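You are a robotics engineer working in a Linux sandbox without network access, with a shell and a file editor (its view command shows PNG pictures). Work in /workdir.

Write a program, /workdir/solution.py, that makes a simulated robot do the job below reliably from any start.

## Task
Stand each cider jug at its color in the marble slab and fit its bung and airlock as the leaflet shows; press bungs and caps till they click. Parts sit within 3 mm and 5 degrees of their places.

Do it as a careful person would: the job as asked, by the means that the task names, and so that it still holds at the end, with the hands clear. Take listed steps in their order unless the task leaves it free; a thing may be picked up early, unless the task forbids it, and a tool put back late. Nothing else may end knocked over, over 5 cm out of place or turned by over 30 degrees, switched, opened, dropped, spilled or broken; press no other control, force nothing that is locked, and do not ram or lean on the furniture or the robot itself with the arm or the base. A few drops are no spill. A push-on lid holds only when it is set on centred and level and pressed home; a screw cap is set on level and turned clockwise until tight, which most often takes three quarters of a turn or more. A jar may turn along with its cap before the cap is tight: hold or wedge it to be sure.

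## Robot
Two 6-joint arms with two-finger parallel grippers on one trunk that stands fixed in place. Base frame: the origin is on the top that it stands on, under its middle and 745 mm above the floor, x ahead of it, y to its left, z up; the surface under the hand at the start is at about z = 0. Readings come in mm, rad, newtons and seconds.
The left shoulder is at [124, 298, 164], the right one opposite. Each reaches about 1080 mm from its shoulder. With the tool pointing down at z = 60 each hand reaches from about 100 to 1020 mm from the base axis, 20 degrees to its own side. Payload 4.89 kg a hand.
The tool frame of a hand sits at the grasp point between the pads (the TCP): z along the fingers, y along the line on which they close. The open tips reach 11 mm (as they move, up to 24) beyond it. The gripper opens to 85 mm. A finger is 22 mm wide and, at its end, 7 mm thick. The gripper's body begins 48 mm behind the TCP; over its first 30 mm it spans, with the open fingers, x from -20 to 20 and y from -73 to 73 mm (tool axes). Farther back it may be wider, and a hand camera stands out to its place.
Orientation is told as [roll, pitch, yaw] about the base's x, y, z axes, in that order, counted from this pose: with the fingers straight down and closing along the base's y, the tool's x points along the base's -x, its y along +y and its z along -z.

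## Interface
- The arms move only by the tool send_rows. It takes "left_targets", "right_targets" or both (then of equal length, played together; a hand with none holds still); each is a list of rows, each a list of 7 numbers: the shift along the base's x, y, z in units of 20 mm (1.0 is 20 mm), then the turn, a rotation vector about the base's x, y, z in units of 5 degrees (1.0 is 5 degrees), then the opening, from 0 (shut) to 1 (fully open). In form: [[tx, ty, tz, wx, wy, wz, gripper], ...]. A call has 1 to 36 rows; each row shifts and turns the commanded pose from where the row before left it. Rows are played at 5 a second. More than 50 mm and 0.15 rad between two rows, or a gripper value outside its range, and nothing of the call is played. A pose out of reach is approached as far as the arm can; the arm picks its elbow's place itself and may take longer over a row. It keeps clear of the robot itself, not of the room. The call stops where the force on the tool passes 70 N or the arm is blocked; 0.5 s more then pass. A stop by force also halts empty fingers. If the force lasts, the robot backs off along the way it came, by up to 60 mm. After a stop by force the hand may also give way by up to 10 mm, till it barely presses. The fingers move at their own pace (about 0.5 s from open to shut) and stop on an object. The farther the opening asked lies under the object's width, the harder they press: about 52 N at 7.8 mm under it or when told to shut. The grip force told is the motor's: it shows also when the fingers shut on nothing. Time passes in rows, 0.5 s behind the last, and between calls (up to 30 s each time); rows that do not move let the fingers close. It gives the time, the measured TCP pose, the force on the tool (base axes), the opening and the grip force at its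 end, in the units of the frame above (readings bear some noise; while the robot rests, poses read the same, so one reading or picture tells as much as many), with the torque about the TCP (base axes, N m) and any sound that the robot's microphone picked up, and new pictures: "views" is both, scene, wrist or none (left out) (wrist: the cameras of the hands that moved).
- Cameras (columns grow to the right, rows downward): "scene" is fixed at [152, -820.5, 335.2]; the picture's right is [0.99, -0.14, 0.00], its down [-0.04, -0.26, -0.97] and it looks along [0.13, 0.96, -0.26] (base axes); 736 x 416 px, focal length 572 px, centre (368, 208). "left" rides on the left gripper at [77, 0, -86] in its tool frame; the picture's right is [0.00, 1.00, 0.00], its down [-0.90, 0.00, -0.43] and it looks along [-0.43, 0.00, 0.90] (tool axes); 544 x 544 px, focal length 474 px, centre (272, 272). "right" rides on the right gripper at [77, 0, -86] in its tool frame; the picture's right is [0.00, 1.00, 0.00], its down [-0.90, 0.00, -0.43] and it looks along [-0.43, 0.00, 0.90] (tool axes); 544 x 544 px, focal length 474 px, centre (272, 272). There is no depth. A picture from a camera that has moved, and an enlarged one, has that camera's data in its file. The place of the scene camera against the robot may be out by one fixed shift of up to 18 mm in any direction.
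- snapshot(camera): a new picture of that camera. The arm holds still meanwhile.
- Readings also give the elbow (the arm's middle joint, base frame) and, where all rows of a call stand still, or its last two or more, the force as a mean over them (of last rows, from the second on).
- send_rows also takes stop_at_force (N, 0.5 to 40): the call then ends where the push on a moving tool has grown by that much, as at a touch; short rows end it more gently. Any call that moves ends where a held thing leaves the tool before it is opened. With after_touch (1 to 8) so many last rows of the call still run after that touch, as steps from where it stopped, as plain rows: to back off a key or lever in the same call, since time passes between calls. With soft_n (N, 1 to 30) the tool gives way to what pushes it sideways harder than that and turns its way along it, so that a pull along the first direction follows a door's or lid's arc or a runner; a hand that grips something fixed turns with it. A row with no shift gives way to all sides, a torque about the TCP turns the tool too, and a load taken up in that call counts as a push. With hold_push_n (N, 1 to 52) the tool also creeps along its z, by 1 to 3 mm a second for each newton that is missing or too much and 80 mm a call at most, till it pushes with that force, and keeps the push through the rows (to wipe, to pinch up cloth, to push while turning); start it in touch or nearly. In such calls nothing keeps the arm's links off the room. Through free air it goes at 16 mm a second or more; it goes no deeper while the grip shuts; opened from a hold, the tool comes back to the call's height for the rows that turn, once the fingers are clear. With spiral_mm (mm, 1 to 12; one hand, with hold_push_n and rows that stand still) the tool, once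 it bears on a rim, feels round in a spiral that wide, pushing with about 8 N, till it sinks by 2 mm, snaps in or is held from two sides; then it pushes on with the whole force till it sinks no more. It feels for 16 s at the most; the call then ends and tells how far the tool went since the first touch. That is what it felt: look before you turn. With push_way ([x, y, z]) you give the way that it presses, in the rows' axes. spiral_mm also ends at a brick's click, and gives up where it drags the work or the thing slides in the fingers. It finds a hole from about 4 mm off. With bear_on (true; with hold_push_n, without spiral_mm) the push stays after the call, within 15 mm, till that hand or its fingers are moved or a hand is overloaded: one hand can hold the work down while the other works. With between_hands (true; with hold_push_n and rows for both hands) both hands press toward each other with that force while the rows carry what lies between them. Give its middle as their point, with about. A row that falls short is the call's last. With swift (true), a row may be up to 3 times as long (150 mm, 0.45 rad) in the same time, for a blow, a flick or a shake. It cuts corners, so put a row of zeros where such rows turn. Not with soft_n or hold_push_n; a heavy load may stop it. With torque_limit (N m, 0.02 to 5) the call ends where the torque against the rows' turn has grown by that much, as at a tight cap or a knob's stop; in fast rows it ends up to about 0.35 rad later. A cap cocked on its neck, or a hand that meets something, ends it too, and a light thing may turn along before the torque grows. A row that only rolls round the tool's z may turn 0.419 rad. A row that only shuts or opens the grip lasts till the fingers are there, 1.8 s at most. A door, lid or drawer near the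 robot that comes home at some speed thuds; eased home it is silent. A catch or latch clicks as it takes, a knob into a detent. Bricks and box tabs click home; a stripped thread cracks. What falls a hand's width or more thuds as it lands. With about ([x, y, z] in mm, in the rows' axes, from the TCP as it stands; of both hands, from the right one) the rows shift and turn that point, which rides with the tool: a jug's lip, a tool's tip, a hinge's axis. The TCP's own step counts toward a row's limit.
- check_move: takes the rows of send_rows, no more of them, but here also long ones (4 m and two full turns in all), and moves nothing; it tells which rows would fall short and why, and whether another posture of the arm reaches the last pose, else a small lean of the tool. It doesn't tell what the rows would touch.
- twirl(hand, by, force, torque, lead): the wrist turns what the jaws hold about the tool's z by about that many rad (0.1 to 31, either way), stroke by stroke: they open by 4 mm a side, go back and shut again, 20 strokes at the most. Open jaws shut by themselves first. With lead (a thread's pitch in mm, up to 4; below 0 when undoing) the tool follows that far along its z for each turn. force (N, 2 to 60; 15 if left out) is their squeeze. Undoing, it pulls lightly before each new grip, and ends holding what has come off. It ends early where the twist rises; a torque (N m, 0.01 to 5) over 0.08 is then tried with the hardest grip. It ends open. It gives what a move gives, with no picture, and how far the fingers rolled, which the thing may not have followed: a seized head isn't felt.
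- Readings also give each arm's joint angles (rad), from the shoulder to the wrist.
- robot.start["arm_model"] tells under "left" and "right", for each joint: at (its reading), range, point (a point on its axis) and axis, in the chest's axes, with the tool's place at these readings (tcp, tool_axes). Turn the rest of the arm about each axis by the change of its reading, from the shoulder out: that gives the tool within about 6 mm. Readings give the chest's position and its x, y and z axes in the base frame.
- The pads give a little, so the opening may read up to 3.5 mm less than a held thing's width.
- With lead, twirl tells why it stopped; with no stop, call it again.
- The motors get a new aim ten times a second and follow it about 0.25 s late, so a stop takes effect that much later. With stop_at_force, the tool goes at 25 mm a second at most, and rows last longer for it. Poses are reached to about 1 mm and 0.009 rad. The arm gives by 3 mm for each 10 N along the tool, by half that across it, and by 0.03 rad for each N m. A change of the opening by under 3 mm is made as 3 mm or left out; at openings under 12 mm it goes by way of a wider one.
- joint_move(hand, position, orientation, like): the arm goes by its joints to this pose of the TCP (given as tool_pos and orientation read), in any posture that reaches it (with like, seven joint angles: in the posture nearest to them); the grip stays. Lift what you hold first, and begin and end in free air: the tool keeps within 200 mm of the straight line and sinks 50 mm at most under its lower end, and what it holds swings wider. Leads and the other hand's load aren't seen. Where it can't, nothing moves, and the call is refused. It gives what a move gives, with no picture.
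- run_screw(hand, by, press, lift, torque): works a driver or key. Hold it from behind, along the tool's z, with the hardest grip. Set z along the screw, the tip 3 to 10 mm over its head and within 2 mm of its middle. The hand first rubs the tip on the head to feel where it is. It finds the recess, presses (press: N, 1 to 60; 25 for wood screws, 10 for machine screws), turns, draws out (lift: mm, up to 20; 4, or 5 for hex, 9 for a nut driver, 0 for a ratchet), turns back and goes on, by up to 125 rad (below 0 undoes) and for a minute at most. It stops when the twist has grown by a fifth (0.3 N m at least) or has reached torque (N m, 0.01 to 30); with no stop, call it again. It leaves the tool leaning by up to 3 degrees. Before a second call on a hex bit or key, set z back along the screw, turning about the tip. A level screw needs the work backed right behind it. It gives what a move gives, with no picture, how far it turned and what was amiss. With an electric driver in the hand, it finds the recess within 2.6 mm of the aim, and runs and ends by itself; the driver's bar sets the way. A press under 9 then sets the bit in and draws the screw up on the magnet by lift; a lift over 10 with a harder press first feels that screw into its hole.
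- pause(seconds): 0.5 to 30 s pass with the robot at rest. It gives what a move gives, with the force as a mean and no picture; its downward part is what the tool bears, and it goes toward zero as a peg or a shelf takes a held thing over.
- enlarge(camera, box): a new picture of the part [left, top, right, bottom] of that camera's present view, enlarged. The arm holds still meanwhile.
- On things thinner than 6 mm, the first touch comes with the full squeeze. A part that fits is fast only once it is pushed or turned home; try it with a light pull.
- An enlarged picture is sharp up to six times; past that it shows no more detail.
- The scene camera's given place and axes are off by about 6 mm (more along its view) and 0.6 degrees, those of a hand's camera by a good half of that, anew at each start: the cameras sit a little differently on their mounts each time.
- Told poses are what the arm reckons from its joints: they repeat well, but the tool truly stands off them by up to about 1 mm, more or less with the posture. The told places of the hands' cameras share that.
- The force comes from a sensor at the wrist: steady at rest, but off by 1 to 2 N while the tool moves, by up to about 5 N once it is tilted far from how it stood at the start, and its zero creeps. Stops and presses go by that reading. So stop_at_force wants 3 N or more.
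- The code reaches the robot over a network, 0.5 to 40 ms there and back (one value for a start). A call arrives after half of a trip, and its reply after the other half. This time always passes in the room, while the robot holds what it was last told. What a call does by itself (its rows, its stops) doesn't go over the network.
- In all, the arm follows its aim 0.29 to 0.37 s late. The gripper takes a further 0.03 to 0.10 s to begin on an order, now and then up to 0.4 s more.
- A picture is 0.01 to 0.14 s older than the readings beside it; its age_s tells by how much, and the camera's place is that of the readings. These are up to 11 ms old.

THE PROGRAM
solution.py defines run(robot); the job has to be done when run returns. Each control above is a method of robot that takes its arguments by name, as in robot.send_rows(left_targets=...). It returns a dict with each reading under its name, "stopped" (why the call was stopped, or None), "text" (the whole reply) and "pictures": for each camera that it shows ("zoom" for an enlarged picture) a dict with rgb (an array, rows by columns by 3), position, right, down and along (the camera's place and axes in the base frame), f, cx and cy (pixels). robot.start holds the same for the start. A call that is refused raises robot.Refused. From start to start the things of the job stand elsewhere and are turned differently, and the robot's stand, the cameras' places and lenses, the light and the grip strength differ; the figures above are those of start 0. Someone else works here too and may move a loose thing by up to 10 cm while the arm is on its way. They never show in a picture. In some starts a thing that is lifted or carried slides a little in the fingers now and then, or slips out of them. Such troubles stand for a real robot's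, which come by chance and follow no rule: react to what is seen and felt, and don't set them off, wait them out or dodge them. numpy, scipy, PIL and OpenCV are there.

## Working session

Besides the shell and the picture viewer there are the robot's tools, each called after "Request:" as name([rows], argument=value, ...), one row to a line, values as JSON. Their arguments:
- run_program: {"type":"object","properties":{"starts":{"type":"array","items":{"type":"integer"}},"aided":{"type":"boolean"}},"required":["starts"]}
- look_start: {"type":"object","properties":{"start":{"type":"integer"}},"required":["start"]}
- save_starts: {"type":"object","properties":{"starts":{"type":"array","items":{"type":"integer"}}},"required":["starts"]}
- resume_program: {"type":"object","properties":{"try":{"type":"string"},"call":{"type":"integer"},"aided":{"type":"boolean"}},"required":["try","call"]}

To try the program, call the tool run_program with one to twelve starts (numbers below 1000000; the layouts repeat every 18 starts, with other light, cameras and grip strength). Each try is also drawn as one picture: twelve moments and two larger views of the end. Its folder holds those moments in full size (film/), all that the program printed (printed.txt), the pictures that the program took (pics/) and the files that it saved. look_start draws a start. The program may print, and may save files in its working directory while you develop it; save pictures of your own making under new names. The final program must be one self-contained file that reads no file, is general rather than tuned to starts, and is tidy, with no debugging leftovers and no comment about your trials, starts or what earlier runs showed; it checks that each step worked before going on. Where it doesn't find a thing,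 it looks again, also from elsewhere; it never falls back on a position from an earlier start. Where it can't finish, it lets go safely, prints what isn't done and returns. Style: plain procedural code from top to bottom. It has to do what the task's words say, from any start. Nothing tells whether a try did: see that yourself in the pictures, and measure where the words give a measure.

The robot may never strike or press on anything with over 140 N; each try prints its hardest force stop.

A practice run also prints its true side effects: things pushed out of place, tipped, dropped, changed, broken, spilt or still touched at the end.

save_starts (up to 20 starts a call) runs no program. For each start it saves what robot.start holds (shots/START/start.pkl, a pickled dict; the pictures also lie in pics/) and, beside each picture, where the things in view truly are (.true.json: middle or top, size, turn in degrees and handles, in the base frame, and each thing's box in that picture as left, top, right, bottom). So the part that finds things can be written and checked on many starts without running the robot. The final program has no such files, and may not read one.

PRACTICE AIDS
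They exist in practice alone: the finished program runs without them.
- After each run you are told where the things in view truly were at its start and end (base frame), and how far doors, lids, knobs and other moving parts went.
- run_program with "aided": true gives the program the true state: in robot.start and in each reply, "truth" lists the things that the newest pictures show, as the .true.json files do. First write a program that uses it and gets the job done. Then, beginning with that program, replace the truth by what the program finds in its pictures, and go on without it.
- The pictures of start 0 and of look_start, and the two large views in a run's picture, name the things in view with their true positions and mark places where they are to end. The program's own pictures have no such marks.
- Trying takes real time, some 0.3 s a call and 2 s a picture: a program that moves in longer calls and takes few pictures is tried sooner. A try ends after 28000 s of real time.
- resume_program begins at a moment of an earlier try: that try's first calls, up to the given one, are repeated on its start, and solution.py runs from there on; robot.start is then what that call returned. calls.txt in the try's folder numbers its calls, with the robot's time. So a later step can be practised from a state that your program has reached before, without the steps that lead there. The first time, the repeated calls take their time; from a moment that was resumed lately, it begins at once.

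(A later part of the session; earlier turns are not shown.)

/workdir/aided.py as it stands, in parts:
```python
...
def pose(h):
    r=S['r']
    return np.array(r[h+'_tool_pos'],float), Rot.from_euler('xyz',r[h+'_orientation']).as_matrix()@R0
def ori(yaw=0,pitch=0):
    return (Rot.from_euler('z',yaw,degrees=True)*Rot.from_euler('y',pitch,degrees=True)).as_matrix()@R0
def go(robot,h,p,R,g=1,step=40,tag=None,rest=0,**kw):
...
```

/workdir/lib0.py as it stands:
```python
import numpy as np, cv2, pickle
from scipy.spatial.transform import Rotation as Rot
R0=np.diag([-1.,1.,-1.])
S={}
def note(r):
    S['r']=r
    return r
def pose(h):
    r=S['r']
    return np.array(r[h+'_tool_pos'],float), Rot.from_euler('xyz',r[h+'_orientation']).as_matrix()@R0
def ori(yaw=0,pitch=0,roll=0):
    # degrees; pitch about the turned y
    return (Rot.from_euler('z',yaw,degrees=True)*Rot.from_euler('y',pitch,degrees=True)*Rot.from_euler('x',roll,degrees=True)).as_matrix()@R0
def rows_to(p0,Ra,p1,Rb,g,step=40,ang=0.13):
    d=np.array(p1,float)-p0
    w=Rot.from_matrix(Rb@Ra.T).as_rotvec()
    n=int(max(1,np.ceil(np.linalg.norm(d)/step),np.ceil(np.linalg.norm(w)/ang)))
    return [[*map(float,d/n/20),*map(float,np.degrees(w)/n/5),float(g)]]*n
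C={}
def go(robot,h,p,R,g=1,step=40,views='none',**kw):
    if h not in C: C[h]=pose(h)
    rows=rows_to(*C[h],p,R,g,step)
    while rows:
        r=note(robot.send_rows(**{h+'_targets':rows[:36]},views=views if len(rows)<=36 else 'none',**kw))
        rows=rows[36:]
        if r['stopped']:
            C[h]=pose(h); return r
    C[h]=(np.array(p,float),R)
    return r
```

Request:
run_program(starts=[1,2,3,4,5,6], aided=true)

```text
start 1: the program ran to its end; ended at 384 s after 215 calls; force stops 0; side effects: none; picture: runs/012_start1/film.png
truly, at the start (base frame, mm): marble jug slab middle [328.0, 62.0, 9.0], turned -65.0 degrees; brown stoneware jug middle [370.0, -196.0, 83.0], turned -55.0 degrees; airlock chamber middle [270.0, -172.0, 55.0], turned -90.0 degrees; airlock float middle [370.0, -300.0, 31.0], turned -90.0 degrees; blue stoneware jug middle [374.0, 387.0, 83.0], turned -57.0 degrees; airlock chamber middle [274.0, 414.0, 55.0], turned -92.0 degrees; airlock float middle [370.0, 282.0, 31.0], turned -92.0 degrees; rubber bung middle [270.0, -235.0, 46.0], turned -90.0 degrees; rubber bung middle [272.0, 351.0, 46.0], turned -92.0 degrees; airlock cap middle [274.0, 278.0, 18.0], turned -92.0 degrees; airlock leaflet middle [591.0, 9.0, 133.0], turned -99.0 degrees; uncapped bottle middle [800.0, -450.0, 230.0], turned 0.0 degrees; brown jug board middle [325.0, -240.0, 24.0], turned -90.0 degrees; blue jug board middle [327.0, 344.0, 24.0], turned -92.0 degrees
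truly, at the end (base frame, mm): marble jug slab middle [328.0, 62.0, 9.0], turned -65.0 degrees; brown stoneware jug middle [305.0, 112.0, 77.0], turned -63.0 degrees; airlock chamber middle [305.0, 113.0, 167.0], turned -65.0 degrees; blue stoneware jug middle [353.0, 10.0, 77.0], turned -65.0 degrees; airlock chamber middle [353.0, 11.0, 167.0], turned -65.0 degrees; rubber bung middle [305.0, 113.0, 146.0], turned -65.0 degrees; airlock cap middle [305.0, 114.0, 205.0], turned -65.0 degrees; rubber bung middle [352.0, 11.0, 146.0], turned -65.0 degrees; airlock cap middle [353.0, 11.0, 205.0], turned -65.0 degrees; brown jug board middle [325.0, -240.0, 24.0], turned -90.0 degrees; blue jug board middle [327.0, 344.0, 24.0], turned -92.0 degrees; small green t-shirt middle [317.0, -526.0, 32.0], its own corners (two of the hem, then the upper outer ends) [[241.0, -531.0, 2.0], [311.0, -523.0, 1.0], [370.0, -620.0, 1.0], [264.0, -456.0, 1.0]], the middle of its top edge [409.0, -552.0, 2.0], 20% lying open
F [0.1, -0.1, 0.5] w 32.6 57.9 True
   !! [182.2] ['heard: snap'] [305.0, 113.3, 173.7] 32.6
[182.2] right bung push 25: p [305.0, 113.3, 173.7] F [-0.3, -0.3, 1.0] w 32.6 57.6 True
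     ('rubber bung', [305.0, 113.0, 146.0], -65.0, 1, [132.0, 160.0])
[200.0] left chamber grip: p [275.0, 413.9, 94.3] F [0.2, -0.2, 0.6] w 34.0 33.7 False
[214.0] left chamber touch (seat z 205.8): p [352.7, 10.9, 206.4] F [0.4, -0.1, 0.8] w 34.0 33.7 True
     ('airlock chamber', [353.0, 11.0, 167.0], -65.0, 0, [126.0, 208.0])
[231.1] right chamber grip: p [270.1, -172.1, 93.6] F [-0.6, 0.6, 0.1] w 34.0 33.3 False
[244.7] right chamber touch (seat z 205.8): p [304.6, 113.2, 205.7] F [0.0, -0.1, 1.2] w 34.0 34.3 True
     ('airlock chamber', [305.0, 113.0, 167.0], -65.0, 0, [126.0, 208.0])
[262.4] left float grip: p [370.3, 282.4, 60.8] F [-0.5, 0.2, 0.4] w 22.1 33.4 False
[275.3] left float touch (seat z 233.2): p [352.8, 11.1, 233.8] F [0.0, 0.1, 0.9] w 22.1 34.0 False
     ('airlock float', [353.0, 11.0, 182.0], -65.0, 0, [163.0, 200.0])
[292.3] right float grip: p [369.6, -300.4, 60.7] F [0.2, 0.5, 0.4] w 22.1 33.7 False
[306.1] right float touch (seat z 233.2): p [304.4, 112.6, 233.8] F [-0.5, 0.1, 0.9] w 22.1 33.8 False
     ('airlock float', [304.0, 112.0, 182.0], -65.0, 0, [163.0, 200.0])
[324.1] left cap grip: p [274.4, 278.0, 36.9] F [0.1, -0.1, 0.6] w 39.4 56.5 False
SLID 330.6 left cap over [-0.4 -0.1  3.8] ('airlock cap', [351.0, 12.0, 285.0], -65.0, 0, [279.0, 291.0]) -65.0
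SLID 334.2 left cap hover [-0.4  0.   4.7] ('airlock cap', [352.0, 11.0, 225.0], -65.0, 0, [219.0, 231.0])
[336.9] left cap touch (seat z 219.0): p [352.7, 10.9, 220.7] F [0.3, -0.4, 1.3] w 39.4 56.2 True
[338.7] left cap push 15: p [353.1, 10.6, 220.6] F [0.4, 0.1, 1.5] w 39.4 56.1 True
   !! [341.2] ['heard: snap'] [353.3, 10.6, 219.5] 39.4
[341.2] left cap push 25: p [353.3, 10.6, 219.5] F [-0.3, 0.2, 2.4] w 39.4 55.1 True
     ('airlock cap', [353.0, 11.0, 205.0], -65.0, 0, [199.0, 211.0])
[359.4] right cap grip: p [274.9, -307.6, 36.3] F [-0.8, -0.3, 0.7] w 39.4 56.5 False
SLID 370.8 right cap hover [ 0.3 -1.   4.8] ('airlock cap', [305.0, 112.0, 225.0], -65.0, 0, [219.0, 231.0])
[373.6] right cap touch (seat z 218.9): p [304.4, 114.3, 219.8] F [0.2, 0.2, 0.7] w 39.4 55.7 True
   !! [375.6] ['heard: snap'] [304.6, 114.4, 218.9] 39.4
[375.6] right cap push 15: p [304.6, 114.4, 218.9] F [-0.3, 0.2, 1.0] w 39.4 55.2 True
     ('airlock cap', [305.0, 114.0, 205.0], -65.0, 0, [199.0, 211.0])

start 2: the program ran to its end; ended at 371 s after 211 calls; force stops 0; side effects: none; picture: runs/012_start2/film.png
truly, at the start (base frame, mm): marble jug slab middle [270.0, 65.0, 9.0], turned -80.0 degrees; brown stoneware jug middle [375.0, -194.0, 83.0], turned -57.0 degrees; airlock chamber middle [276.0, -166.0, 55.0], turned -92.0 degrees; airlock float middle [370.0, -298.0, 31.0], turned -92.0 degrees; blue stoneware jug middle [362.0, 389.0, 83.0], turned -54.0 degrees; airlock chamber middle [261.0, 410.0, 55.0], turned -89.0 degrees; airlock float middle [364.0, 284.0, 31.0], turned -89.0 degrees; rubber bung middle [273.0, -229.0, 46.0], turned -92.0 degrees; airlock cap middle [275.0, -302.0, 18.0], turned -92.0 degrees; rubber bung middle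 [263.0, 347.0, 46.0], turned -89.0 degrees; airlock cap middle [269.0, 274.0, 18.0], turned -89.0 degrees; airlock leaflet middle [608.0, -68.0, 133.0], turned -89.0 degrees; blue jug board middle [318.0, 343.0, 24.0], turned -89.0 degrees; brown jug board middle [328.0, -236.0, 24.0], turned -92.0 degrees
truly, at the end (base frame, mm): marble jug slab middle [270.0, 65.0, 9.0], turned -80.0 degrees; brown stoneware jug middle [260.0, 118.0, 77.0], turned -81.0 degrees; airlock chamber middle [260.0, 119.0, 171.0], turned -81.0 degrees; blue stoneware jug middle [281.0, 8.0, 77.0], turned -81.0 degrees; airlock chamber middle [281.0, 9.0, 167.0], turned -80.0 degrees; airlock cap middle [260.0, 119.0, 209.0], turned -81.0 degrees; rubber bung middle [281.0, 9.0, 146.0], turned -80.0 degrees; airlock cap middle [281.0, 9.0, 205.0], turned -80.0 degrees; brown jug board middle [328.0, -236.0, 24.0], turned -92.0 degrees; blue jug board middle [318.0, 343.0, 24.0], turned -89.0 degrees; small green t-shirt middle [317.0, -526.0, 32.0], its own corners (two of the hem, then the upper outer ends) [[241.0, -531.0, 2.0], [311.0, -523.0, 1.0], [370.0, -620.0, 1.0], [264.0, -456.0, 1.0]], the middle of its top edge [409.0, -552.0, 2.0], 20% lying open; airlock leaflet middle [608.0, -68.0, 133.0], turned -89.0 degrees
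38.5] left bung push 25: p [281.1, 8.4, 174.0] F [1.2, -0.4, 1.4] w 32.8 70.8 True
     ('rubber bung', [281.0, 9.0, 146.0], -80.0, 0, [132.0, 160.0])
[156.8] right bung grip: p [272.5, -228.5, 74.3] F [-0.8, 0.2, 3.3] w 24.8 25.3 False
[168.8] right bung touch (seat z 173.7): p [259.8, 119.1, 185.0] F [-0.5, 0.7, -0.8] w 32.8 70.6 True
[170.8] right bung push 15: p [259.9, 118.7, 181.2] F [-0.7, 0.7, -6.1] w 32.8 70.2 True
[173.8] right bung push 25: p [259.9, 119.0, 178.6] F [-0.2, 0.5, 1.3] w 32.8 70.5 True
[176.9] right bung push 35: p [260.0, 119.4, 177.3] F [0.4, 1.6, 1.3] w 32.8 70.1 True
     ('rubber bung', [260.0, 119.0, 150.0], -80.0, 1, [136.0, 164.0])
[194.3] left chamber grip: p [262.0, 410.0, 94.4] F [0.6, -0.1, 0.1] w 34.0 27.8 False
[208.2] left chamber touch (seat z 205.8): p [281.7, 8.6, 206.1] F [0.5, 1.0, 0.4] w 34.0 27.5 True
     ('airlock chamber', [281.0, 9.0, 167.0], -80.0, 0, [126.0, 208.0])
[225.0] right chamber grip: p [275.8, -166.6, 93.6] F [-0.4, 0.4, 0.0] w 34.0 27.7 False
[238.1] right chamber touch (seat z 205.8): p [260.0, 119.2, 209.6] F [-1.2, 0.5, 0.4] w 34.0 27.3 True
     ('airlock chamber', [260.0, 119.0, 171.0], -80.0, 1, [130.0, 212.0])
[255.0] left float grip: p [363.8, 284.0, 60.0] F [0.6, 0.2, 0.8] w 22.0 28.9 False
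[267.8] left float touch (seat z 233.2): p [280.9, 8.5, 233.9] F [0.7, 0.4, 1.0] w 22.0 29.1 False
     ('airlock float', [281.0, 9.0, 182.0], -80.0, 0, [163.0, 200.0])
[284.1] right float grip: p [369.3, -298.0, 60.5] F [-0.1, 0.3, -0.3] w 22.0 28.9 False
[297.9] right float touch (seat z 233.2): p [260.1, 118.9, 235.9] F [-0.7, -0.3, 5.6] w 22.0 29.3 False
     ('airlock float', [260.0, 119.0, 185.0], -80.0, 1, [167.0, 204.0])
[316.0] left cap grip: p [269.0, 273.9, 36.6] F [0.6, -0.3, 0.5] w 39.6 42.5 False
[328.1] left cap touch (seat z 223.7): p [281.0, 9.1, 225.1] F [1.3, -0.4, 2.4] w 39.6 42.5 True
   !! [329.9] ['heard: snap'] [281.3, 8.5, 223.8] 39.6
[329.9] left cap push 15: p [281.3, 8.5, 223.8] F [0.6, -0.3, 2.1] w 39.6 42.6 True
     ('airlock cap', [281.0, 9.0, 205.0], -80.0, 0, [199.0, 211.0])
[347.3] right cap grip: p [274.9, -302.4, 36.9] F [-0.2, 0.6, 0.2] w 39.6 41.8 False
[360.0] right cap touch (seat z 223.7): p [259.8, 118.9, 229.0] F [0.1, 0.5, 1.1] w 39.6 42.6 True
   !! [362.0] ['heard: snap'] [259.8, 118.8, 227.7] 39.6
[362.0] right cap push 15: p [259.8, 118.8, 227.7] F [0.2, 0.5, 0.8] w 39.6 42.2 True
     ('airlock cap', [260.0, 119.0, 209.0], -81.0, 0, [203.0, 215.0])

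start 3: the program ran to its end; ended at 423 s after 235 calls; force stops 0; side effects: none; picture: runs/012_start3/film.png
truly, at the start (base frame, mm): marble jug slab middle [315.0, 88.0, 9.0], turned -79.0 degrees; brown stoneware jug middle [366.0, -191.0, 83.0], turned -51.0 degrees; airlock chamber middle [265.0, -174.0, 55.0], turned -86.0 degrees; airlock float middle [373.0, -295.0, 31.0], turned -86.0 degrees; blue stoneware jug middle [367.0, 418.0, 83.0], turned -52.0 degrees; airlock chamber middle [265.0, 437.0, 55.0], turned -87.0 degrees; airlock float middle [371.0, 314.0, 31.0], turned -87.0 degrees; rubber bung middle [269.0, -237.0, 46.0], turned -86.0 degrees; airlock cap middle [278.0, -310.0, 18.0], turned -86.0 degrees; rubber bung middle [268.0, 374.0, 46.0], turned -87.0 degrees; airlock cap middle [277.0, 302.0, 18.0], turned -87.0 degrees; airlock leaflet middle [586.0, 59.0, 133.0], turned -101.0 degrees; blue jug board middle [323.0, 372.0, 24.0], turned -87.0 degrees; brown jug board middle [324.0, -238.0, 24.0], turned -86.0 degrees
truly, at the end (base frame, mm): marble jug slab middle [315.0, 88.0, 9.0], turned -79.0 degrees; brown stoneware jug middle [22.0, 132.0, 38.0], turned -1.0 degrees; airlock chamber middle [115.0, 216.0, 17.0], turned -165.0 degrees; blue stoneware jug middle [326.0, 33.0, 77.0], turned -77.0 degrees; airlock float middle [326.0, 34.0, 182.0], turned -96.0 degrees; airlock cap middle [128.0, 161.0, 34.0], turned -77.0 degrees; rubber bung middle [326.0, 34.0, 150.0], turned -78.0 degrees; airlock cap middle [326.0, 34.0, 198.0], turned -79.0 degrees; blue jug board middle [323.0, 372.0, 24.0], turned -87.0 degrees; brown jug board middle [324.0, -238.0, 24.0], turned -86.0 degrees; small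 green t-shirt middle [318.0, -526.0, 32.0], its own corners (two of the hem, then the upper outer ends) [[241.0, -531.0, 2.0], [311.0, -523.0, 1.0], [370.0, -620.0, 1.0], [264.0, -456.0, 1.0]], the middle of its top edge [409.0, -551.0, 2.0], 20% lying open
.5] w 39.7 58.3 True
[359.4] left cap push 25: p [326.2, 33.2, 216.7] F [-3.4, 3.6, 23.0] w 39.7 58.6 False
[360.2] left cap push 35: p [326.1, 33.0, 216.7] F [-2.9, 3.5, 22.3] w 39.7 58.2 False
     ('airlock cap', [326.0, 34.0, 198.0], -79.0, 1, [191.0, 204.0])
[376.2] right cap down: p [295.8, -311.9, 41.8] F [0.3, -0.4, 1.9] w 62.1 0.1 True
[377.4] right cap grip: p [295.4, -312.0, 45.5] F [-7.9, -0.4, 37.5] w 33.1 7.8 False
[378.9] right cap LOST: p [290.0, -310.9, 76.0] F [0.2, 0.1, -1.2] w 31.9 0.0 False
     ('airlock cap', [290.0, -309.0, 18.0], -86.0, 0, [12.0, 24.0])
     ('airlock cap', [290.0, -309.0, 18.0], -86.0, 0, [12.0, 24.0])
[394.9] right cap grip: p [291.8, -309.1, 36.7] F [-0.3, 0.5, 0.2] w 39.7 58.2 False
   !! [404.6] ['right hand out of reach, approached as far as the arm can: row 5 (row 5: the arm would meet the other arm; sho'] [128.3, 161.0, 253.2] 39.7
   !! [405.4] ['right hand out of reach, approached as far as the arm can: row 1 (row 1: the arm would meet the other arm; sho'] [128.7, 161.1, 253.2] 39.7
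   !! [406.3] ['right hand out of reach, approached as far as the arm can: row 1 (row 1: the arm would meet the other arm; sho'] [128.7, 161.1, 253.3] 39.7
[410.1] right cap touch (seat z 166.7): p [128.7, 161.1, 253.3] F [0.4, 0.3, -0.3] w 39.7 57.6 False
[412.2] right cap push 15: p [128.8, 161.0, 252.2] F [0.6, 0.5, -0.3] w 39.7 58.4 False
[413.1] right cap push 25: p [128.8, 161.0, 252.2] F [0.4, 0.6, -0.4] w 39.7 57.9 False
[413.9] right cap push 35: p [128.8, 161.0, 252.2] F [0.6, 0.5, -0.2] w 39.7 58.0 False
   !! [416.6] ['the left upper arm leant on something, up to 5 N', 'heard: thud'] [128.9, 160.7, 353.1] 62.1
   !! [417.6] ['right hand out of reach, approached as far as the arm can: row 3 (row 3: the arm would meet the other arm; sho', 'the left upper arm leant on something, up to 7 N', 'stops so far: 1', 'stopped in row 3 (left hand): the arm was blocked (arm near the other arm); the commanded pose is now the meas'] [123.9, 159.7, 345.6] 62.3
   !! [418.3] ['right hand out of reach, approached as far as the arm can: row 1 (row 1: the arm would meet the other arm; sho', 'stops so far: 2', 'stopped in row 1 (left hand): the arm was blocked (arm near the other arm); the commanded pose is now the meas'] [124.1, 159.7, 345.8] 62.3
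     ('airlock cap', [128.0, 161.0, 34.0], -77.0, 0, [28.0, 40.0])
   !! [419.4] ['stops so far: 2'] [180.3, 175.0, 359.5] 62.3
   !! [422.8] ['stops so far: 2'] [372.0, -319.1, 366.5] 62.3

start 4: the program ran to its end; ended at 397 s after 220 calls; force stops 0; side effects: none; picture: runs/012_start4/film.png
truly, at the start (base frame, mm): marble jug slab middle [274.0, 108.0, 9.0], turned -106.0 degrees; brown stoneware jug middle [370.0, -146.0, 83.0], turned -55.0 degrees; airlock chamber middle [270.0, -122.0, 55.0], turned -90.0 degrees; airlock float middle [370.0, -250.0, 31.0], turned -90.0 degrees; blue stoneware jug middle [380.0, 466.0, 83.0], turned -56.0 degrees; airlock chamber middle [280.0, 492.0, 55.0], turned -91.0 degrees; airlock float middle [377.0, 362.0, 31.0], turned -91.0 degrees; rubber bung middle [270.0, -185.0, 46.0], turned -90.0 degrees; airlock cap middle [275.0, -258.0, 18.0], turned -90.0 degrees; rubber bung middle [279.0, 429.0, 46.0], turned -91.0 degrees; airlock cap middle [282.0, 356.0, 18.0], turned -91.0 degrees; airlock leaflet middle [594.0, 145.0, 133.0], turned -96.0 degrees; brown jug board middle [325.0, -190.0, 24.0], turned -90.0 degrees
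truly, at the end (base frame, mm): marble jug slab middle [274.0, 108.0, 9.0], turned -106.0 degrees; brown stoneware jug middle [290.0, 161.0, 77.0], turned -110.0 degrees; airlock chamber middle [291.0, 162.0, 171.0], turned -106.0 degrees; airlock float middle [291.0, 163.0, 186.0], turned -106.0 degrees; blue stoneware jug middle [258.0, 55.0, 77.0], turned -106.0 degrees; airlock chamber middle [259.0, 56.0, 168.0], turned -106.0 degrees; airlock float middle [260.0, 57.0, 183.0], turned -121.0 degrees; rubber bung middle [291.0, 162.0, 150.0], turned -106.0 degrees; airlock cap middle [292.0, 162.0, 209.0], turned -106.0 degrees; rubber bung middle [259.0, 56.0, 147.0], turned -107.0 degrees; airlock cap middle [282.0, 356.0, 18.0], turned -91.0 degrees; small green t-shirt middle [317.0, -476.0, 32.0], its own corners (two of the hem, then the upper outer ends) [[241.0, -481.0, 2.0], [311.0, -473.0, 1.0], [370.0, -570.0, 1.0], [264.0, -406.0, 1.0]], the middle of its top edge [409.0, -502.0, 2.0], 20% lying open; brown jug board middle [325.0, -190.0, 24.0], turned -90.0 degrees; blue jug board middle [334.0, 423.0, 24.0], turned -91.0 degrees; airlock leaflet middle [594.0, 145.0, 133.0], turned -96.0 degrees
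34.0 34.4 True
     ('airlock chamber', [291.0, 162.0, 171.0], -106.0, 1, [130.0, 213.0])
[264.1] left float grip: p [377.3, 362.3, 60.6] F [0.3, -0.5, -0.3] w 22.1 34.7 False
SLID 270.9 left float over [ 0.  -0.1  1.3] ('airlock float', [259.0, 55.0, 272.0], -125.0, 0, [253.0, 290.0]) -106.0
[277.3] left float touch (seat z 233.2): p [258.8, 56.3, 233.3] F [-0.1, 0.2, -0.2] w 21.1 29.3 False
     ('airlock float', [260.0, 57.0, 183.0], -121.0, 0, [164.0, 201.0])
[293.7] right float grip: p [370.3, -249.5, 60.7] F [-0.2, -0.2, 0.7] w 22.1 34.3 False
[307.8] right float touch (seat z 233.2): p [290.5, 162.3, 236.7] F [0.4, -1.2, 2.0] w 22.1 34.3 True
     ('airlock float', [291.0, 163.0, 186.0], -106.0, 1, [167.0, 204.0])
   !! [323.0] ["left hand out of reach, approached as far as the arm can: row 1 (row 1: the arm would meet the robot's body; s"] [282.0, 355.8, 49.6] 61.9
[324.4] left cap grip: p [282.0, 355.8, 49.6] F [-0.2, -0.4, 0.1] w 32.0 0.1 False
[325.8] left cap LOST: p [282.0, 355.6, 91.2] F [-0.1, -0.5, -0.5] w 32.0 0.0 False
     ('airlock cap', [282.0, 356.0, 18.0], -91.0, 0, [12.0, 24.0])
     ('airlock cap', [282.0, 356.0, 18.0], -91.0, 0, [12.0, 24.0])
   !! [339.6] ["left hand out of reach, approached as far as the arm can: row 1 (row 1: the arm would meet the robot's body; s"] [282.5, 355.9, 49.0] 61.9
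[341.1] left cap grip: p [282.4, 355.9, 49.0] F [0.5, -0.9, 0.0] w 32.0 0.0 False
[342.5] left cap LOST: p [282.2, 355.6, 91.5] F [-0.4, -0.1, -0.6] w 32.0 0.1 False
     ('airlock cap', [282.0, 356.0, 18.0], -91.0, 0, [12.0, 24.0])
     ('airlock cap', [282.0, 356.0, 18.0], -91.0, 0, [12.0, 24.0])
   !! [356.4] ["left hand out of reach, approached as far as the arm can: row 1 (row 1: the arm would meet the robot's body; s"] [281.8, 355.8, 49.2] 61.9
[357.8] left cap grip: p [281.8, 355.8, 49.2] F [-0.3, -0.8, 0.2] w 32.0 0.0 False
[359.2] left cap LOST: p [281.2, 355.4, 91.4] F [-0.3, -0.3, -0.5] w 32.0 0.1 False
     ('airlock cap', [282.0, 356.0, 18.0], -91.0, 0, [12.0, 24.0])
     ('airlock cap', [282.0, 356.0, 18.0], -91.0, 0, [12.0, 24.0])
[373.8] right cap grip: p [275.0, -258.1, 36.7] F [-0.2, -0.9, 1.7] w 39.4 58.0 False
[386.5] right cap touch (seat z 223.7): p [291.0, 161.6, 229.3] F [0.4, -0.2, 3.0] w 39.4 57.5 True
   !! [388.3] ['heard: snap'] [290.9, 161.9, 228.1] 39.4
[388.3] right cap push 15: p [290.9, 161.9, 228.1] F [-0.7, -1.3, 1.0] w 39.4 57.5 True
     ('airlock cap', [292.0, 162.0, 209.0], -106.0, 1, [203.0, 216.0])

start 5: the program ran to its end; ended at 384 s after 218 calls; force stops 0; side effects: none; picture: runs/012_start5/film.png
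truly, at the start (base frame, mm): marble jug slab middle [269.0, 123.0, 9.0], turned -83.0 degrees; brown stoneware jug middle [370.0, -146.0, 83.0], turned -55.0 degrees; airlock chamber middle [270.0, -122.0, 55.0], turned -90.0 degrees; airlock float middle [370.0, -250.0, 31.0], turned -90.0 degrees; blue stoneware jug middle [379.0, 441.0, 83.0], turned -63.0 degrees; airlock chamber middle [283.0, 479.0, 55.0], turned -98.0 degrees; airlock float middle [363.0, 338.0, 31.0], turned -98.0 degrees; rubber bung middle [270.0, -185.0, 46.0], turned -90.0 degrees; airlock cap middle [275.0, -258.0, 18.0], turned -90.0 degrees; rubber bung middle [274.0, 417.0, 46.0], turned -98.0 degrees; airlock cap middle [268.0, 344.0, 18.0], turned -98.0 degrees; airlock leaflet middle [606.0, 112.0, 133.0], turned -86.0 degrees; brown jug board middle [325.0, -190.0, 24.0], turned -90.0 degrees
truly, at the end (base frame, mm): marble jug slab middle [269.0, 123.0, 9.0], turned -83.0 degrees; brown stoneware jug middle [262.0, 177.0, 77.0], turned -83.0 degrees; airlock chamber middle [261.0, 178.0, 167.0], turned -84.0 degrees; airlock float middle [261.0, 178.0, 182.0], turned -83.0 degrees; blue stoneware jug middle [276.0, 68.0, 77.0], turned -84.0 degrees; airlock chamber middle [276.0, 69.0, 167.0], turned -84.0 degrees; airlock float middle [275.0, 69.0, 182.0], turned -84.0 degrees; rubber bung middle [262.0, 178.0, 146.0], turned -83.0 degrees; airlock cap middle [261.0, 178.0, 205.0], turned -83.0 degrees; rubber bung middle [276.0, 69.0, 146.0], turned -84.0 degrees; airlock cap middle [268.0, 344.0, 18.0], turned -98.0 degrees; small green t-shirt middle [317.0, -476.0, 32.0], its own corners (two of the hem, then the upper outer ends) [[241.0, -481.0, 2.0], [311.0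, -473.0, 1.0], [370.0, -570.0, 1.0], [264.0, -406.0, 1.0]], the middle of its top edge [409.0, -502.0, 2.0], 20% lying open; brown jug board middle [325.0, -190.0, 24.0], turned -90.0 degrees; blue jug board middle [328.0, 404.0, 24.0], turned -98.0 degrees
2.0, 94.4] F [0.7, 0.5, 1.3] w 33.8 25.9 False
[237.2] right chamber touch (seat z 205.8): p [262.1, 178.6, 206.4] F [0.8, 1.5, 1.2] w 33.8 26.1 True
     ('airlock chamber', [261.0, 178.0, 167.0], -83.0, 0, [126.0, 208.0])
[253.7] left float grip: p [362.8, 338.0, 60.8] F [-0.7, 0.3, 0.3] w 22.0 25.8 False
[266.2] left float touch (seat z 233.2): p [276.1, 68.3, 233.8] F [-0.8, 0.3, 0.0] w 22.0 26.6 False
     ('airlock float', [275.0, 69.0, 182.0], -84.0, 0, [163.0, 200.0])
[282.1] right float grip: p [370.2, -250.2, 60.8] F [0.2, 0.2, 0.8] w 22.0 26.4 False
[295.6] right float touch (seat z 233.2): p [262.0, 178.1, 233.9] F [0.1, 0.1, 0.6] w 22.0 26.3 False
     ('airlock float', [261.0, 178.0, 182.0], -84.0, 0, [163.0, 200.0])
   !! [310.1] ["left hand out of reach, approached as far as the arm can: row 1 (row 1: the arm would meet the robot's body; s"] [268.4, 343.9, 59.5] 61.9
[311.5] left cap grip: p [268.4, 343.9, 59.4] F [-0.4, 0.4, 0.6] w 31.9 0.0 False
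[312.9] left cap LOST: p [268.1, 343.6, 99.1] F [-0.5, 0.0, -0.7] w 31.9 0.0 False
     ('airlock cap', [268.0, 344.0, 18.0], -98.0, 0, [12.0, 24.0])
     ('airlock cap', [268.0, 344.0, 18.0], -98.0, 0, [12.0, 24.0])
   !! [326.5] ["left hand out of reach, approached as far as the arm can: row 1 (row 1: the arm would meet the robot's body; s"] [267.8, 343.8, 60.3] 61.9
[327.9] left cap grip: p [267.8, 343.8, 60.2] F [-0.8, 0.6, 0.3] w 31.9 0.0 False
[329.3] left cap LOST: p [268.1, 343.1, 99.1] F [-0.6, 0.5, -0.6] w 31.9 0.0 False
     ('airlock cap', [268.0, 344.0, 18.0], -98.0, 0, [12.0, 24.0])
     ('airlock cap', [268.0, 344.0, 18.0], -98.0, 0, [12.0, 24.0])
   !! [342.8] ["left hand out of reach, approached as far as the arm can: row 1 (row 1: the arm would meet the robot's body; s"] [268.1, 344.1, 61.5] 61.9
[344.2] left cap grip: p [268.1, 344.1, 61.5] F [-0.3, 0.2, 0.0] w 31.9 0.0 False
[345.6] left cap LOST: p [268.3, 344.0, 99.8] F [-0.4, 0.4, -0.3] w 31.9 0.0 False
     ('airlock cap', [268.0, 344.0, 18.0], -98.0, 0, [12.0, 24.0])
     ('airlock cap', [268.0, 344.0, 18.0], -98.0, 0, [12.0, 24.0])
[360.1] right cap grip: p [275.0, -258.0, 37.3] F [0.6, 1.0, 0.7] w 39.5 44.2 False
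[373.0] right cap touch (seat z 223.7): p [261.5, 177.7, 225.8] F [0.4, 1.1, 1.6] w 39.5 43.9 True
   !! [375.0] ['heard: snap'] [261.8, 178.1, 224.7] 39.5
[375.0] right cap push 15: p [261.8, 178.1, 224.7] F [0.4, 0.3, -0.1] w 39.5 43.8 True
     ('airlock cap', [261.0, 178.0, 205.0], -83.0, 0, [199.0, 211.0])

start 6: the program ran to its end; ended at 380 s after 212 calls; force stops 0; side effects: none; picture: runs/012_start6/film.png
truly, at the start (base frame, mm): marble jug slab middle [312.0, 80.0, 9.0], turned -88.0 degrees; brown stoneware jug middle [355.0, -183.0, 83.0], turned -50.0 degrees; airlock chamber middle [253.0, -168.0, 55.0], turned -85.0 degrees; airlock float middle [364.0, -287.0, 31.0], turned -85.0 degrees; blue stoneware jug middle [379.0, 408.0, 83.0], turned -60.0 degrees; airlock chamber middle [281.0, 440.0, 55.0], turned -95.0 degrees; airlock float middle [369.0, 304.0, 31.0], turned -95.0 degrees; rubber bung middle [258.0, -231.0, 46.0], turned -85.0 degrees; airlock cap middle [270.0, -303.0, 18.0], turned -85.0 degrees; rubber bung middle [275.0, 377.0, 46.0], turned -95.0 degrees; airlock cap middle [274.0, 304.0, 18.0], turned -95.0 degrees; airlock leaflet middle [581.0, 33.0, 133.0], turned -97.0 degrees; blue jug board middle [330.0, 367.0, 24.0], turned -95.0 degrees; brown jug board middle [314.0, -231.0, 24.0], turned -85.0 degrees
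truly, at the end (base frame, mm): marble jug slab middle [312.0, 80.0, 9.0], turned -88.0 degrees; brown stoneware jug middle [310.0, 134.0, 77.0], turned -87.0 degrees; airlock chamber middle [310.0, 135.0, 167.0], turned -88.0 degrees; blue stoneware jug middle [313.0, 25.0, 77.0], turned -88.0 degrees; airlock chamber middle [313.0, 26.0, 167.0], turned -88.0 degrees; rubber bung middle [310.0, 135.0, 146.0], turned -88.0 degrees; airlock cap middle [310.0, 135.0, 205.0], turned -88.0 degrees; rubber bung middle [313.0, 26.0, 146.0], turned -88.0 degrees; airlock cap middle [313.0, 26.0, 205.0], turned -88.0 degrees; blue jug board middle [330.0, 367.0, 24.0], turned -95.0 degrees; brown jug board middle [314.0, -231.0, 24.0], turned -85.0 degrees; small green t-shirt middle [317.0, -526.0, 32.0], its own corners (two of the hem, then the upper outer ends) [[241.0, -531.0, 2.0], [311.0, -523.0, 1.0], [370.0, -620.0, 1.0], [264.0, -456.0, 1.0]], the middle of its top edge [409.0, -552.0, 2.0], 20% lying open
w 32.9 46.7 True
     ('rubber bung', [313.0, 26.0, 146.0], -88.0, 0, [132.0, 160.0])
[161.7] right bung grip: p [258.1, -231.1, 74.7] F [0.6, 0.0, 3.1] w 25.5 17.1 False
[174.1] right bung touch (seat z 173.7): p [309.5, 135.2, 184.6] F [0.7, 0.9, -2.3] w 32.9 46.7 True
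[176.7] right bung push 15: p [309.8, 135.1, 179.9] F [0.5, 1.0, -0.1] w 32.9 46.3 True
[179.3] right bung push 25: p [309.7, 135.0, 178.6] F [0.9, 0.7, 0.2] w 32.9 46.7 True
   !! [182.8] ['heard: snap'] [309.8, 134.9, 174.1] 32.9
[182.8] right bung push 35: p [309.8, 134.9, 174.1] F [-0.2, -1.1, 1.1] w 32.9 47.0 True
     ('rubber bung', [310.0, 135.0, 146.0], -88.0, 1, [132.0, 160.0])
[200.8] left chamber grip: p [281.1, 439.5, 94.1] F [0.9, -1.0, 0.2] w 33.9 20.3 False
[215.1] left chamber touch (seat z 205.8): p [313.6, 25.5, 205.8] F [0.1, -0.2, 0.9] w 33.9 20.5 True
     ('airlock chamber', [313.0, 26.0, 167.0], -88.0, 0, [126.0, 208.0])
[232.2] right chamber grip: p [253.3, -168.1, 93.9] F [0.2, -0.2, 0.6] w 33.9 20.1 False
[245.9] right chamber touch (seat z 205.8): p [310.1, 135.0, 206.0] F [0.7, 1.1, 0.3] w 33.9 20.2 True
     ('airlock chamber', [310.0, 135.0, 167.0], -88.0, 0, [126.0, 208.0])
[263.0] left float grip: p [369.0, 304.6, 60.7] F [0.1, -0.4, 1.1] w 22.0 19.2 False
[276.1] left float touch (seat z 233.2): p [312.9, 26.1, 233.9] F [-0.4, -0.2, 0.5] w 22.0 19.3 False
     ('airlock float', [313.0, 25.0, 182.0], -88.0, 0, [163.0, 200.0])
[292.7] right float grip: p [363.6, -287.0, 60.2] F [0.7, 0.5, 0.1] w 22.0 19.9 False
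[306.8] right float touch (seat z 233.2): p [310.0, 135.1, 233.9] F [0.4, 0.2, -0.2] w 22.0 19.7 False
     ('airlock float', [310.0, 136.0, 182.0], -88.0, 0, [163.0, 200.0])
[324.1] left cap grip: p [274.3, 303.6, 36.7] F [0.2, -0.6, 0.4] w 39.5 28.5 False
[336.6] left cap touch (seat z 223.7): p [313.4, 25.9, 225.0] F [-0.5, 0.1, 0.4] w 39.5 28.5 True
   !! [338.5] ['heard: snap'] [313.5, 26.1, 224.1] 39.5
[338.5] left cap push 15: p [313.5, 26.1, 224.1] F [-0.9, -1.3, 0.2] w 39.5 27.9 True
     ('airlock cap', [313.0, 26.0, 205.0], -88.0, 0, [199.0, 211.0])
[356.4] right cap grip: p [269.9, -303.3, 36.9] F [1.0, 0.2, -0.4] w 39.5 28.1 False
[369.6] right cap touch (seat z 223.7): p [310.3, 134.7, 225.4] F [0.9, 1.3, 0.9] w 39.5 28.1 True
   !! [371.5] ['heard: snap'] [310.8, 135.4, 224.3] 39.5
[371.5] right cap push 15: p [310.8, 135.4, 224.3] F [0.9, 1.0, -1.0] w 39.5 28.2 True
     ('airlock cap', [310.0, 135.0, 205.0], -88.0, 0, [199.0, 211.0])
```

```bash
cd /workdir; for d in $(ls -d runs/* | tail -6); do echo == $d; grep -A2 "LOST" $d/printed.txt | cut -c1-250;  grep "MOVED\|SLID\|SLAB\|NOT IN\|!!\|Error\|down:" $d/printed.txt | cut -c1-250; done
```

```text
== runs/012_start1
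SLID 100.8 right jug over [ 0.4 -0.6 -3.2] ('brown stoneware jug', [305.0, 111.0, 249.0], -63.0, 0, [178.0, 320.0]) 115.0
SLID 103.8 right jug hover [ 0.3 -1.1 -2.5] ('brown stoneware jug', [305.0, 110.0, 99.0], -63.0, 0, [28.0, 170.0])
   !! [146.4] ['heard: snap'] [352.4, 11.0, 173.6] 32.6
   !! [182.2] ['heard: snap'] [305.0, 113.3, 173.7] 32.6
SLID 330.6 left cap over [-0.4 -0.1  3.8] ('airlock cap', [351.0, 12.0, 285.0], -65.0, 0, [279.0, 291.0]) -65.0
SLID 334.2 left cap hover [-0.4  0.   4.7] ('airlock cap', [352.0, 11.0, 225.0], -65.0, 0, [219.0, 231.0])
   !! [341.2] ['heard: snap'] [353.3, 10.6, 219.5] 39.4
SLID 370.8 right cap hover [ 0.3 -1.   4.8] ('airlock cap', [305.0, 112.0, 225.0], -65.0, 0, [219.0, 231.0])
   !! [375.6] ['heard: snap'] [304.6, 114.4, 218.9] 39.4
== runs/012_start2
   !! [138.5] ['heard: snap'] [281.1, 8.4, 174.0] 32.8
   !! [329.9] ['heard: snap'] [281.3, 8.5, 223.8] 39.6
   !! [362.0] ['heard: snap'] [259.8, 118.8, 227.7] 39.6
== runs/012_start3
[295.1] right float LOST: p [383.7, -296.1, 100.2] F [0.1, 0.4, -0.7] w 18.0 0.1 True
     ('airlock float', [387.0, -294.0, 31.0], -87.0, 0, [12.0, 49.0])
     ('airlock float', [387.0, -294.0, 31.0], -87.0, 0, [12.0, 49.0])
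--
[378.9] right cap LOST: p [290.0, -310.9, 76.0] F [0.2, 0.1, -1.2] w 31.9 0.0 False
     ('airlock cap', [290.0, -309.0, 18.0], -86.0, 0, [12.0, 24.0])
     ('airlock cap', [290.0, -309.0, 18.0], -86.0, 0, [12.0, 24.0])
   !! [183.1] ['heard: snap'] [304.3, 142.4, 173.7] 32.8
   !! [196.9] ["left hand out of reach, approached as far as the arm can: row 2 (row 2: the arm would meet the robot's body; s"] [265.5, 425.1, 170.0] 55.7
SLID 203.2 left chamber lift [ 0.   6.6 -1. ] ('airlock chamber', [265.0, 439.0, 99.0], -87.0, 0, [58.0, 140.0]) -87.0
   !! [204.1] ["left hand out of reach, approached as far as the arm can: row 1 (row 1: the arm would meet the robot's body; s"] [264.9, 432.2, 148.9] 33.9
SLID 207.8 left chamber over [-4.2 21.1  8.8] ('airlock chamber', [321.0, 50.0, 156.0], -90.0, 38, [111.0, 200.0]) -79.0
SLID 211.2 left chamber hover [-4.7 21.2  8.4] ('airlock chamber', [324.0, 39.0, 177.0], -91.0, 38, [133.0, 221.0])
   !! [240.1] ['right hand out of reach, approached as far as the arm can: row 5 (row 5: the arm would meet the other arm; sho'] [130.4, 160.3, 250.6] 33.9
   !! [241.0] ['right hand out of reach, approached as far as the arm can: row 1 (row 1: the arm would meet the other arm; sho'] [130.2, 158.5, 248.8] 33.9
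   !! [241.8] ['right hand out of reach, approached as far as the arm can: row 1 (row 1: the arm would meet the other arm; sho'] [130.1, 158.5, 248.9] 33.9
   !! [248.6] ['heard: thud'] [130.1, 158.5, 248.9] 55.7
   !! [249.4] ['right hand out of reach, approached as far as the arm can: row 1 (row 1: the arm would meet the other arm; sho'] [130.1, 158.5, 248.9] 55.7
   !! [250.3] ['right hand out of reach, approached as far as the arm can: row 1 (row 1: the arm would meet the other arm; sho'] [130.1, 158.5, 248.9] 55.7
SLID 270.4 left float over [-0.2  0.2  1.8] ('airlock float', [325.0, 33.0, 271.0], -101.0, 0, [252.0, 290.0]) -79.0
[292.0] right float down: p [389.9, -297.1, 70.6] F [0.1, 0.2, 0.9] w 44.1 0.1 True
   !! [295.1] ['stopped in row 4 (right hand): the held thing left the tool; the commanded pose is now the measured one'] [383.7, -296.1, 100.2] 18.0
   !! [320.2] ['right hand out of reach, approached as far as the arm can: row 5 (row 5: the arm would meet the other arm; sho'] [129.2, 160.5, 258.1] 22.0
   !! [321.1] ['right hand out of reach, approached as far as the arm can: row 1 (row 1: the arm would meet the other arm; sho'] [129.0, 159.9, 257.0] 22.0
   !! [321.9] ['right hand out of reach, approached as far as the arm can: row 1 (row 1: the arm would meet the other arm; sho'] [129.1, 159.9, 257.0] 22.0
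   !! [327.7] ['heard: thud'] [129.1, 159.9, 257.0] 44.1
   !! [328.5] ['right hand out of reach, approached as far as the arm can: row 1 (row 1: the arm would meet the other arm; sho'] [129.1, 159.9, 257.0] 44.1
   !! [329.4] ['right hand out of reach, approached as far as the arm can: row 1 (row 1: the arm would meet the other arm; sho'] [129.1, 159.9, 257.0] 44.1
[376.2] right cap down: p [295.8, -311.9, 41.8] F [0.3, -0.4, 1.9] w 62.1 0.1 True
   !! [404.6] ['right hand out of reach, approached as far as the arm can: row 5 (row 5: the arm would meet the other arm; sho'] [128.3, 161.0, 253.2] 39.7
   !! [405.4] ['right hand out of reach, approached as far as the arm can: row 1 (row 1: the arm would meet the other arm; sho'] [128.7, 161.1, 253.2] 39.7
   !! [406.3] ['right hand out of reach, approached as far as the arm can: row 1 (row 1: the arm would meet the other arm; sho'] [128.7, 161.1, 253.3] 39.7
   !! [416.6] ['the left upper arm leant on something, up to 5 N', 'heard: thud'] [128.9, 160.7, 353.1] 62.1
   !! [417.6] ['right hand out of reach, approached as far as the arm can: row 3 (row 3: the arm would meet the other arm; sho', 'the left upper arm leant on something, up to 7 N', 'stops so far: 1', 'stopped in row 3 (left hand): the arm was blocked
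   !! [418.3] ['right hand out of reach, approached as far as the arm can: row 1 (row 1: the arm would meet the other arm; sho', 'stops so far: 2', 'stopped in row 1 (left hand): the arm was blocked (arm near the other arm); the commanded pose is now
   !! [419.4] ['stops so far: 2'] [180.3, 175.0, 359.5] 62.3
   !! [422.8] ['stops so far: 2'] [372.0, -319.1, 366.5] 62.3
== runs/012_start4
[325.8] left cap LOST: p [282.0, 355.6, 91.2] F [-0.1, -0.5, -0.5] w 32.0 0.0 False
     ('airlock cap', [282.0, 356.0, 18.0], -91.0, 0, [12.0, 24.0])
     ('airlock cap', [282.0, 356.0, 18.0], -91.0, 0, [12.0, 24.0])
--
[342.5] left cap LOST: p [282.2, 355.6, 91.5] F [-0.4, -0.1, -0.6] w 32.0 0.1 False
     ('airlock cap', [282.0, 356.0, 18.0], -91.0, 0, [12.0, 24.0])
     ('airlock cap', [282.0, 356.0, 18.0], -91.0, 0, [12.0, 24.0])
--
[359.2] left cap LOST: p [281.2, 355.4, 91.4] F [-0.3, -0.3, -0.5] w 32.0 0.1 False
     ('airlock cap', [282.0, 356.0, 18.0], -91.0, 0, [12.0, 24.0])
     ('airlock cap', [282.0, 356.0, 18.0], -91.0, 0, [12.0, 24.0])
SLID 103.9 right jug hover [ 0.3 -1.1 -6.5] ('brown stoneware jug', [290.0, 160.0, 95.0], -110.0, 0, [24.0, 166.0])
   !! [216.8] ['heard: snap'] [258.5, 55.4, 207.7] 34.0
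SLID 270.9 left float over [ 0.  -0.1  1.3] ('airlock float', [259.0, 55.0, 272.0], -125.0, 0, [253.0, 290.0]) -106.0
   !! [323.0] ["left hand out of reach, approached as far as the arm can: row 1 (row 1: the arm would meet the robot's body; s"] [282.0, 355.8, 49.6] 61.9
   !! [339.6] ["left hand out of reach, approached as far as the arm can: row 1 (row 1: the arm would meet the robot's body; s"] [282.5, 355.9, 49.0] 61.9
   !! [356.4] ["left hand out of reach, approached as far as the arm can: row 1 (row 1: the arm would meet the robot's body; s"] [281.8, 355.8, 49.2] 61.9
   !! [388.3] ['heard: snap'] [290.9, 161.9, 228.1] 39.4
== runs/012_start5
[312.9] left cap LOST: p [268.1, 343.6, 99.1] F [-0.5, 0.0, -0.7] w 31.9 0.0 False
     ('airlock cap', [268.0, 344.0, 18.0], -98.0, 0, [12.0, 24.0])
     ('airlock cap', [268.0, 344.0, 18.0], -98.0, 0, [12.0, 24.0])
--
[329.3] left cap LOST: p [268.1, 343.1, 99.1] F [-0.6, 0.5, -0.6] w 31.9 0.0 False
     ('airlock cap', [268.0, 344.0, 18.0], -98.0, 0, [12.0, 24.0])
     ('airlock cap', [268.0, 344.0, 18.0], -98.0, 0, [12.0, 24.0])
--
[345.6] left cap LOST: p [268.3, 344.0, 99.8] F [-0.4, 0.4, -0.3] w 31.9 0.0 False
     ('airlock cap', [268.0, 344.0, 18.0], -98.0, 0, [12.0, 24.0])
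     ('airlock cap', [268.0, 344.0, 18.0], -98.0, 0, [12.0, 24.0])
   !! [137.4] ['heard: snap'] [276.4, 68.6, 173.6] 32.7
   !! [176.2] ['heard: snap'] [262.1, 178.6, 174.1] 32.7
   !! [310.1] ["left hand out of reach, approached as far as the arm can: row 1 (row 1: the arm would meet the robot's body; s"] [268.4, 343.9, 59.5] 61.9
   !! [326.5] ["left hand out of reach, approached as far as the arm can: row 1 (row 1: the arm would meet the robot's body; s"] [267.8, 343.8, 60.3] 61.9
   !! [342.8] ["left hand out of reach, approached as far as the arm can: row 1 (row 1: the arm would meet the robot's body; s"] [268.1, 344.1, 61.5] 61.9
   !! [375.0] ['heard: snap'] [261.8, 178.1, 224.7] 39.5
== runs/012_start6
   !! [143.1] ['heard: snap'] [313.3, 24.9, 172.9] 32.9
   !! [182.8] ['heard: snap'] [309.8, 134.9, 174.1] 32.9
   !! [338.5] ['heard: snap'] [313.5, 26.1, 224.1] 39.5
   !! [371.5] ['heard: snap'] [310.8, 135.4, 224.3] 39.5
```

```bash
cd /workdir
grep -h "robot's body" runs/012_start4/printed.txt | head -1; sed -n 1,200p runs/012_start3/printed.txt | grep -n "bung\|jug" | cut -c1-170 | head -24;  grep "bung" runs/012_start4/printed.txt | cut -c1-170
cat lib0.py > solution.py; cat >> solution.py <<'E'
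def chk(robot,h,p,R):
    p0,Ra=pose(h)
    rows=[]
    for a,b,A,B in ((p0,np.array([p[0],p[1],300.]),Ra,R),(np.array([p[0],p[1],300.]),np.array(p,float),R,R)):
        rows.append([*map(float,(b-a)/20),*map(float,np.degrees(Rot.from_matrix(B@A.T).as_rotvec())/5),0.7])
    return robot.check_move(**{h+'_targets':rows})
def run(robot):
    note(robot.start)
    for h,y in (('left',480),('right',-330)):
        p,R=pose(h); go(robot,h,[p[0],p[1],360],R); go(robot,h,[350,y,330],ori(0))
    f=open('out.txt','w')
    r=chk(robot,'left',[268,344,37],ori(-98)); print(r,file=f)
    r=chk(robot,'left',[368,344,37],ori(-98)); print(r,file=f)
    for p in ([268,344,37],[252,347,37],[278,414,37],[260,351,37],[254,285,37],[258,358,73],[261,420,73],[265,437,94],[261,410,94],[267,421,94],[346,337,60],[220,400,37]):
        for pitch in (0,):
            s=''
            for yaw in range(-170,171,20):
                r=chk(robot,'left',p,ori(yaw,pitch))
                s+=' %d'%yaw if 'short' not in r['text'] and 'reach' not in r['text'].replace('within reach','') else ' .'
            print(p,pitch,s,file=f)
    f.close()
E
```

```text
   !! [323.0] ["left hand out of reach, approached as far as the arm can: row 1 (row 1: the arm would meet the robot's body; s"] [282.0, 355.8, 49.6] 61.9
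1:[64.5] left jug grip: p [366.5, 418.7, 161.5] F [-1.5, -1.2, 3.0] w 33.9 73.0 False
2:[76.8] left jug touch (seat z 154.8): p [325.8, 33.7, 155.4] F [0.0, 0.0, -5.3] w 33.9 73.1 True
3:     ('blue stoneware jug', [327.0, 34.0, 77.0], -79.0, 0, [6.0, 148.0])
4:[94.0] right jug grip: p [365.6, -190.2, 161.4] F [0.8, 1.1, 0.6] w 33.9 72.5 False
5:[106.1] right jug touch (seat z 154.8): p [304.3, 142.2, 155.5] F [-0.3, 0.1, -4.8] w 33.9 73.0 True
6:     ('brown stoneware jug', [305.0, 141.0, 77.0], -79.0, 0, [6.0, 148.0])
7:[123.5] left bung grip: p [268.1, 373.9, 74.3] F [-0.8, 0.3, 3.4] w 24.9 21.4 False
8:[136.2] left bung touch (seat z 173.7): p [327.4, 35.4, 180.6] F [0.0, 0.0, 1.2] w 32.8 73.9 True
9:[137.9] left bung push 15: p [327.4, 35.3, 180.3] F [-0.2, 0.7, 0.5] w 32.8 74.1 True
10:[140.6] left bung push 25: p [327.2, 34.8, 178.4] F [-0.5, 0.0, 1.1] w 32.8 74.0 True
11:[143.5] left bung push 35: p [327.3, 34.6, 177.4] F [-0.1, -0.5, 0.7] w 32.8 74.4 True
12:     ('rubber bung', [327.0, 35.0, 150.0], -80.0, 1, [136.0, 164.0])
13:[161.5] right bung grip: p [268.9, -236.8, 74.0] F [0.1, 0.1, 0.2] w 24.9 21.3 False
14:[174.7] right bung touch (seat z 173.7): p [304.1, 142.2, 183.3] F [-0.3, 0.5, -2.2] w 32.8 73.6 True
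15:[177.4] right bung push 15: p [304.2, 142.0, 178.6] F [-1.5, -0.4, -0.4] w 32.8 73.5 True
16:[180.0] right bung push 25: p [304.2, 141.9, 175.0] F [-0.3, 1.0, -3.6] w 32.8 73.4 True
18:[183.1] right bung push 35: p [304.3, 142.4, 173.7] F [-3.9, -6.0, 28.5] w 32.8 73.7 False
19:     ('rubber bung', [305.0, 142.0, 146.0], -79.0, 1, [132.0, 161.0])
[125.2] left bung grip: p [279.3, 428.8, 74.2] F [-0.1, 0.5, -0.3] w 24.1 22.3 False
[137.5] left bung touch (seat z 173.7): p [258.4, 57.0, 184.6] F [0.7, -0.2, -1.7] w 32.6 58.4 True
[140.0] left bung push 15: p [258.4, 56.9, 179.8] F [0.0, 0.0, -0.2] w 32.6 58.7 True
[142.3] left bung push 25: p [258.5, 56.8, 178.1] F [0.9, -0.7, 0.5] w 32.6 58.4 True
[145.1] left bung push 35: p [258.3, 56.6, 174.9] F [0.7, -0.8, -5.1] w 32.6 58.7 True
     ('rubber bung', [259.0, 56.0, 147.0], -107.0, 1, [133.0, 162.0])
[164.2] right bung grip: p [269.7, -184.6, 73.7] F [0.4, -1.2, 1.1] w 24.5 21.9 False
[176.6] right bung touch (seat z 173.7): p [290.1, 161.9, 184.1] F [-0.1, 0.3, -0.8] w 32.6 58.3 True
[178.6] right bung push 15: p [290.1, 161.9, 182.5] F [0.2, 0.2, -0.9] w 32.6 59.1 True
[181.7] right bung push 25: p [290.0, 161.9, 177.9] F [0.8, 0.2, 1.6] w 32.6 58.8 True
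[184.9] right bung push 35: p [290.1, 161.9, 177.0] F [0.8, -0.1, 2.0] w 32.6 58.6 True
     ('rubber bung', [291.0, 162.0, 150.0], -106.0, 1, [136.0, 165.0])
```

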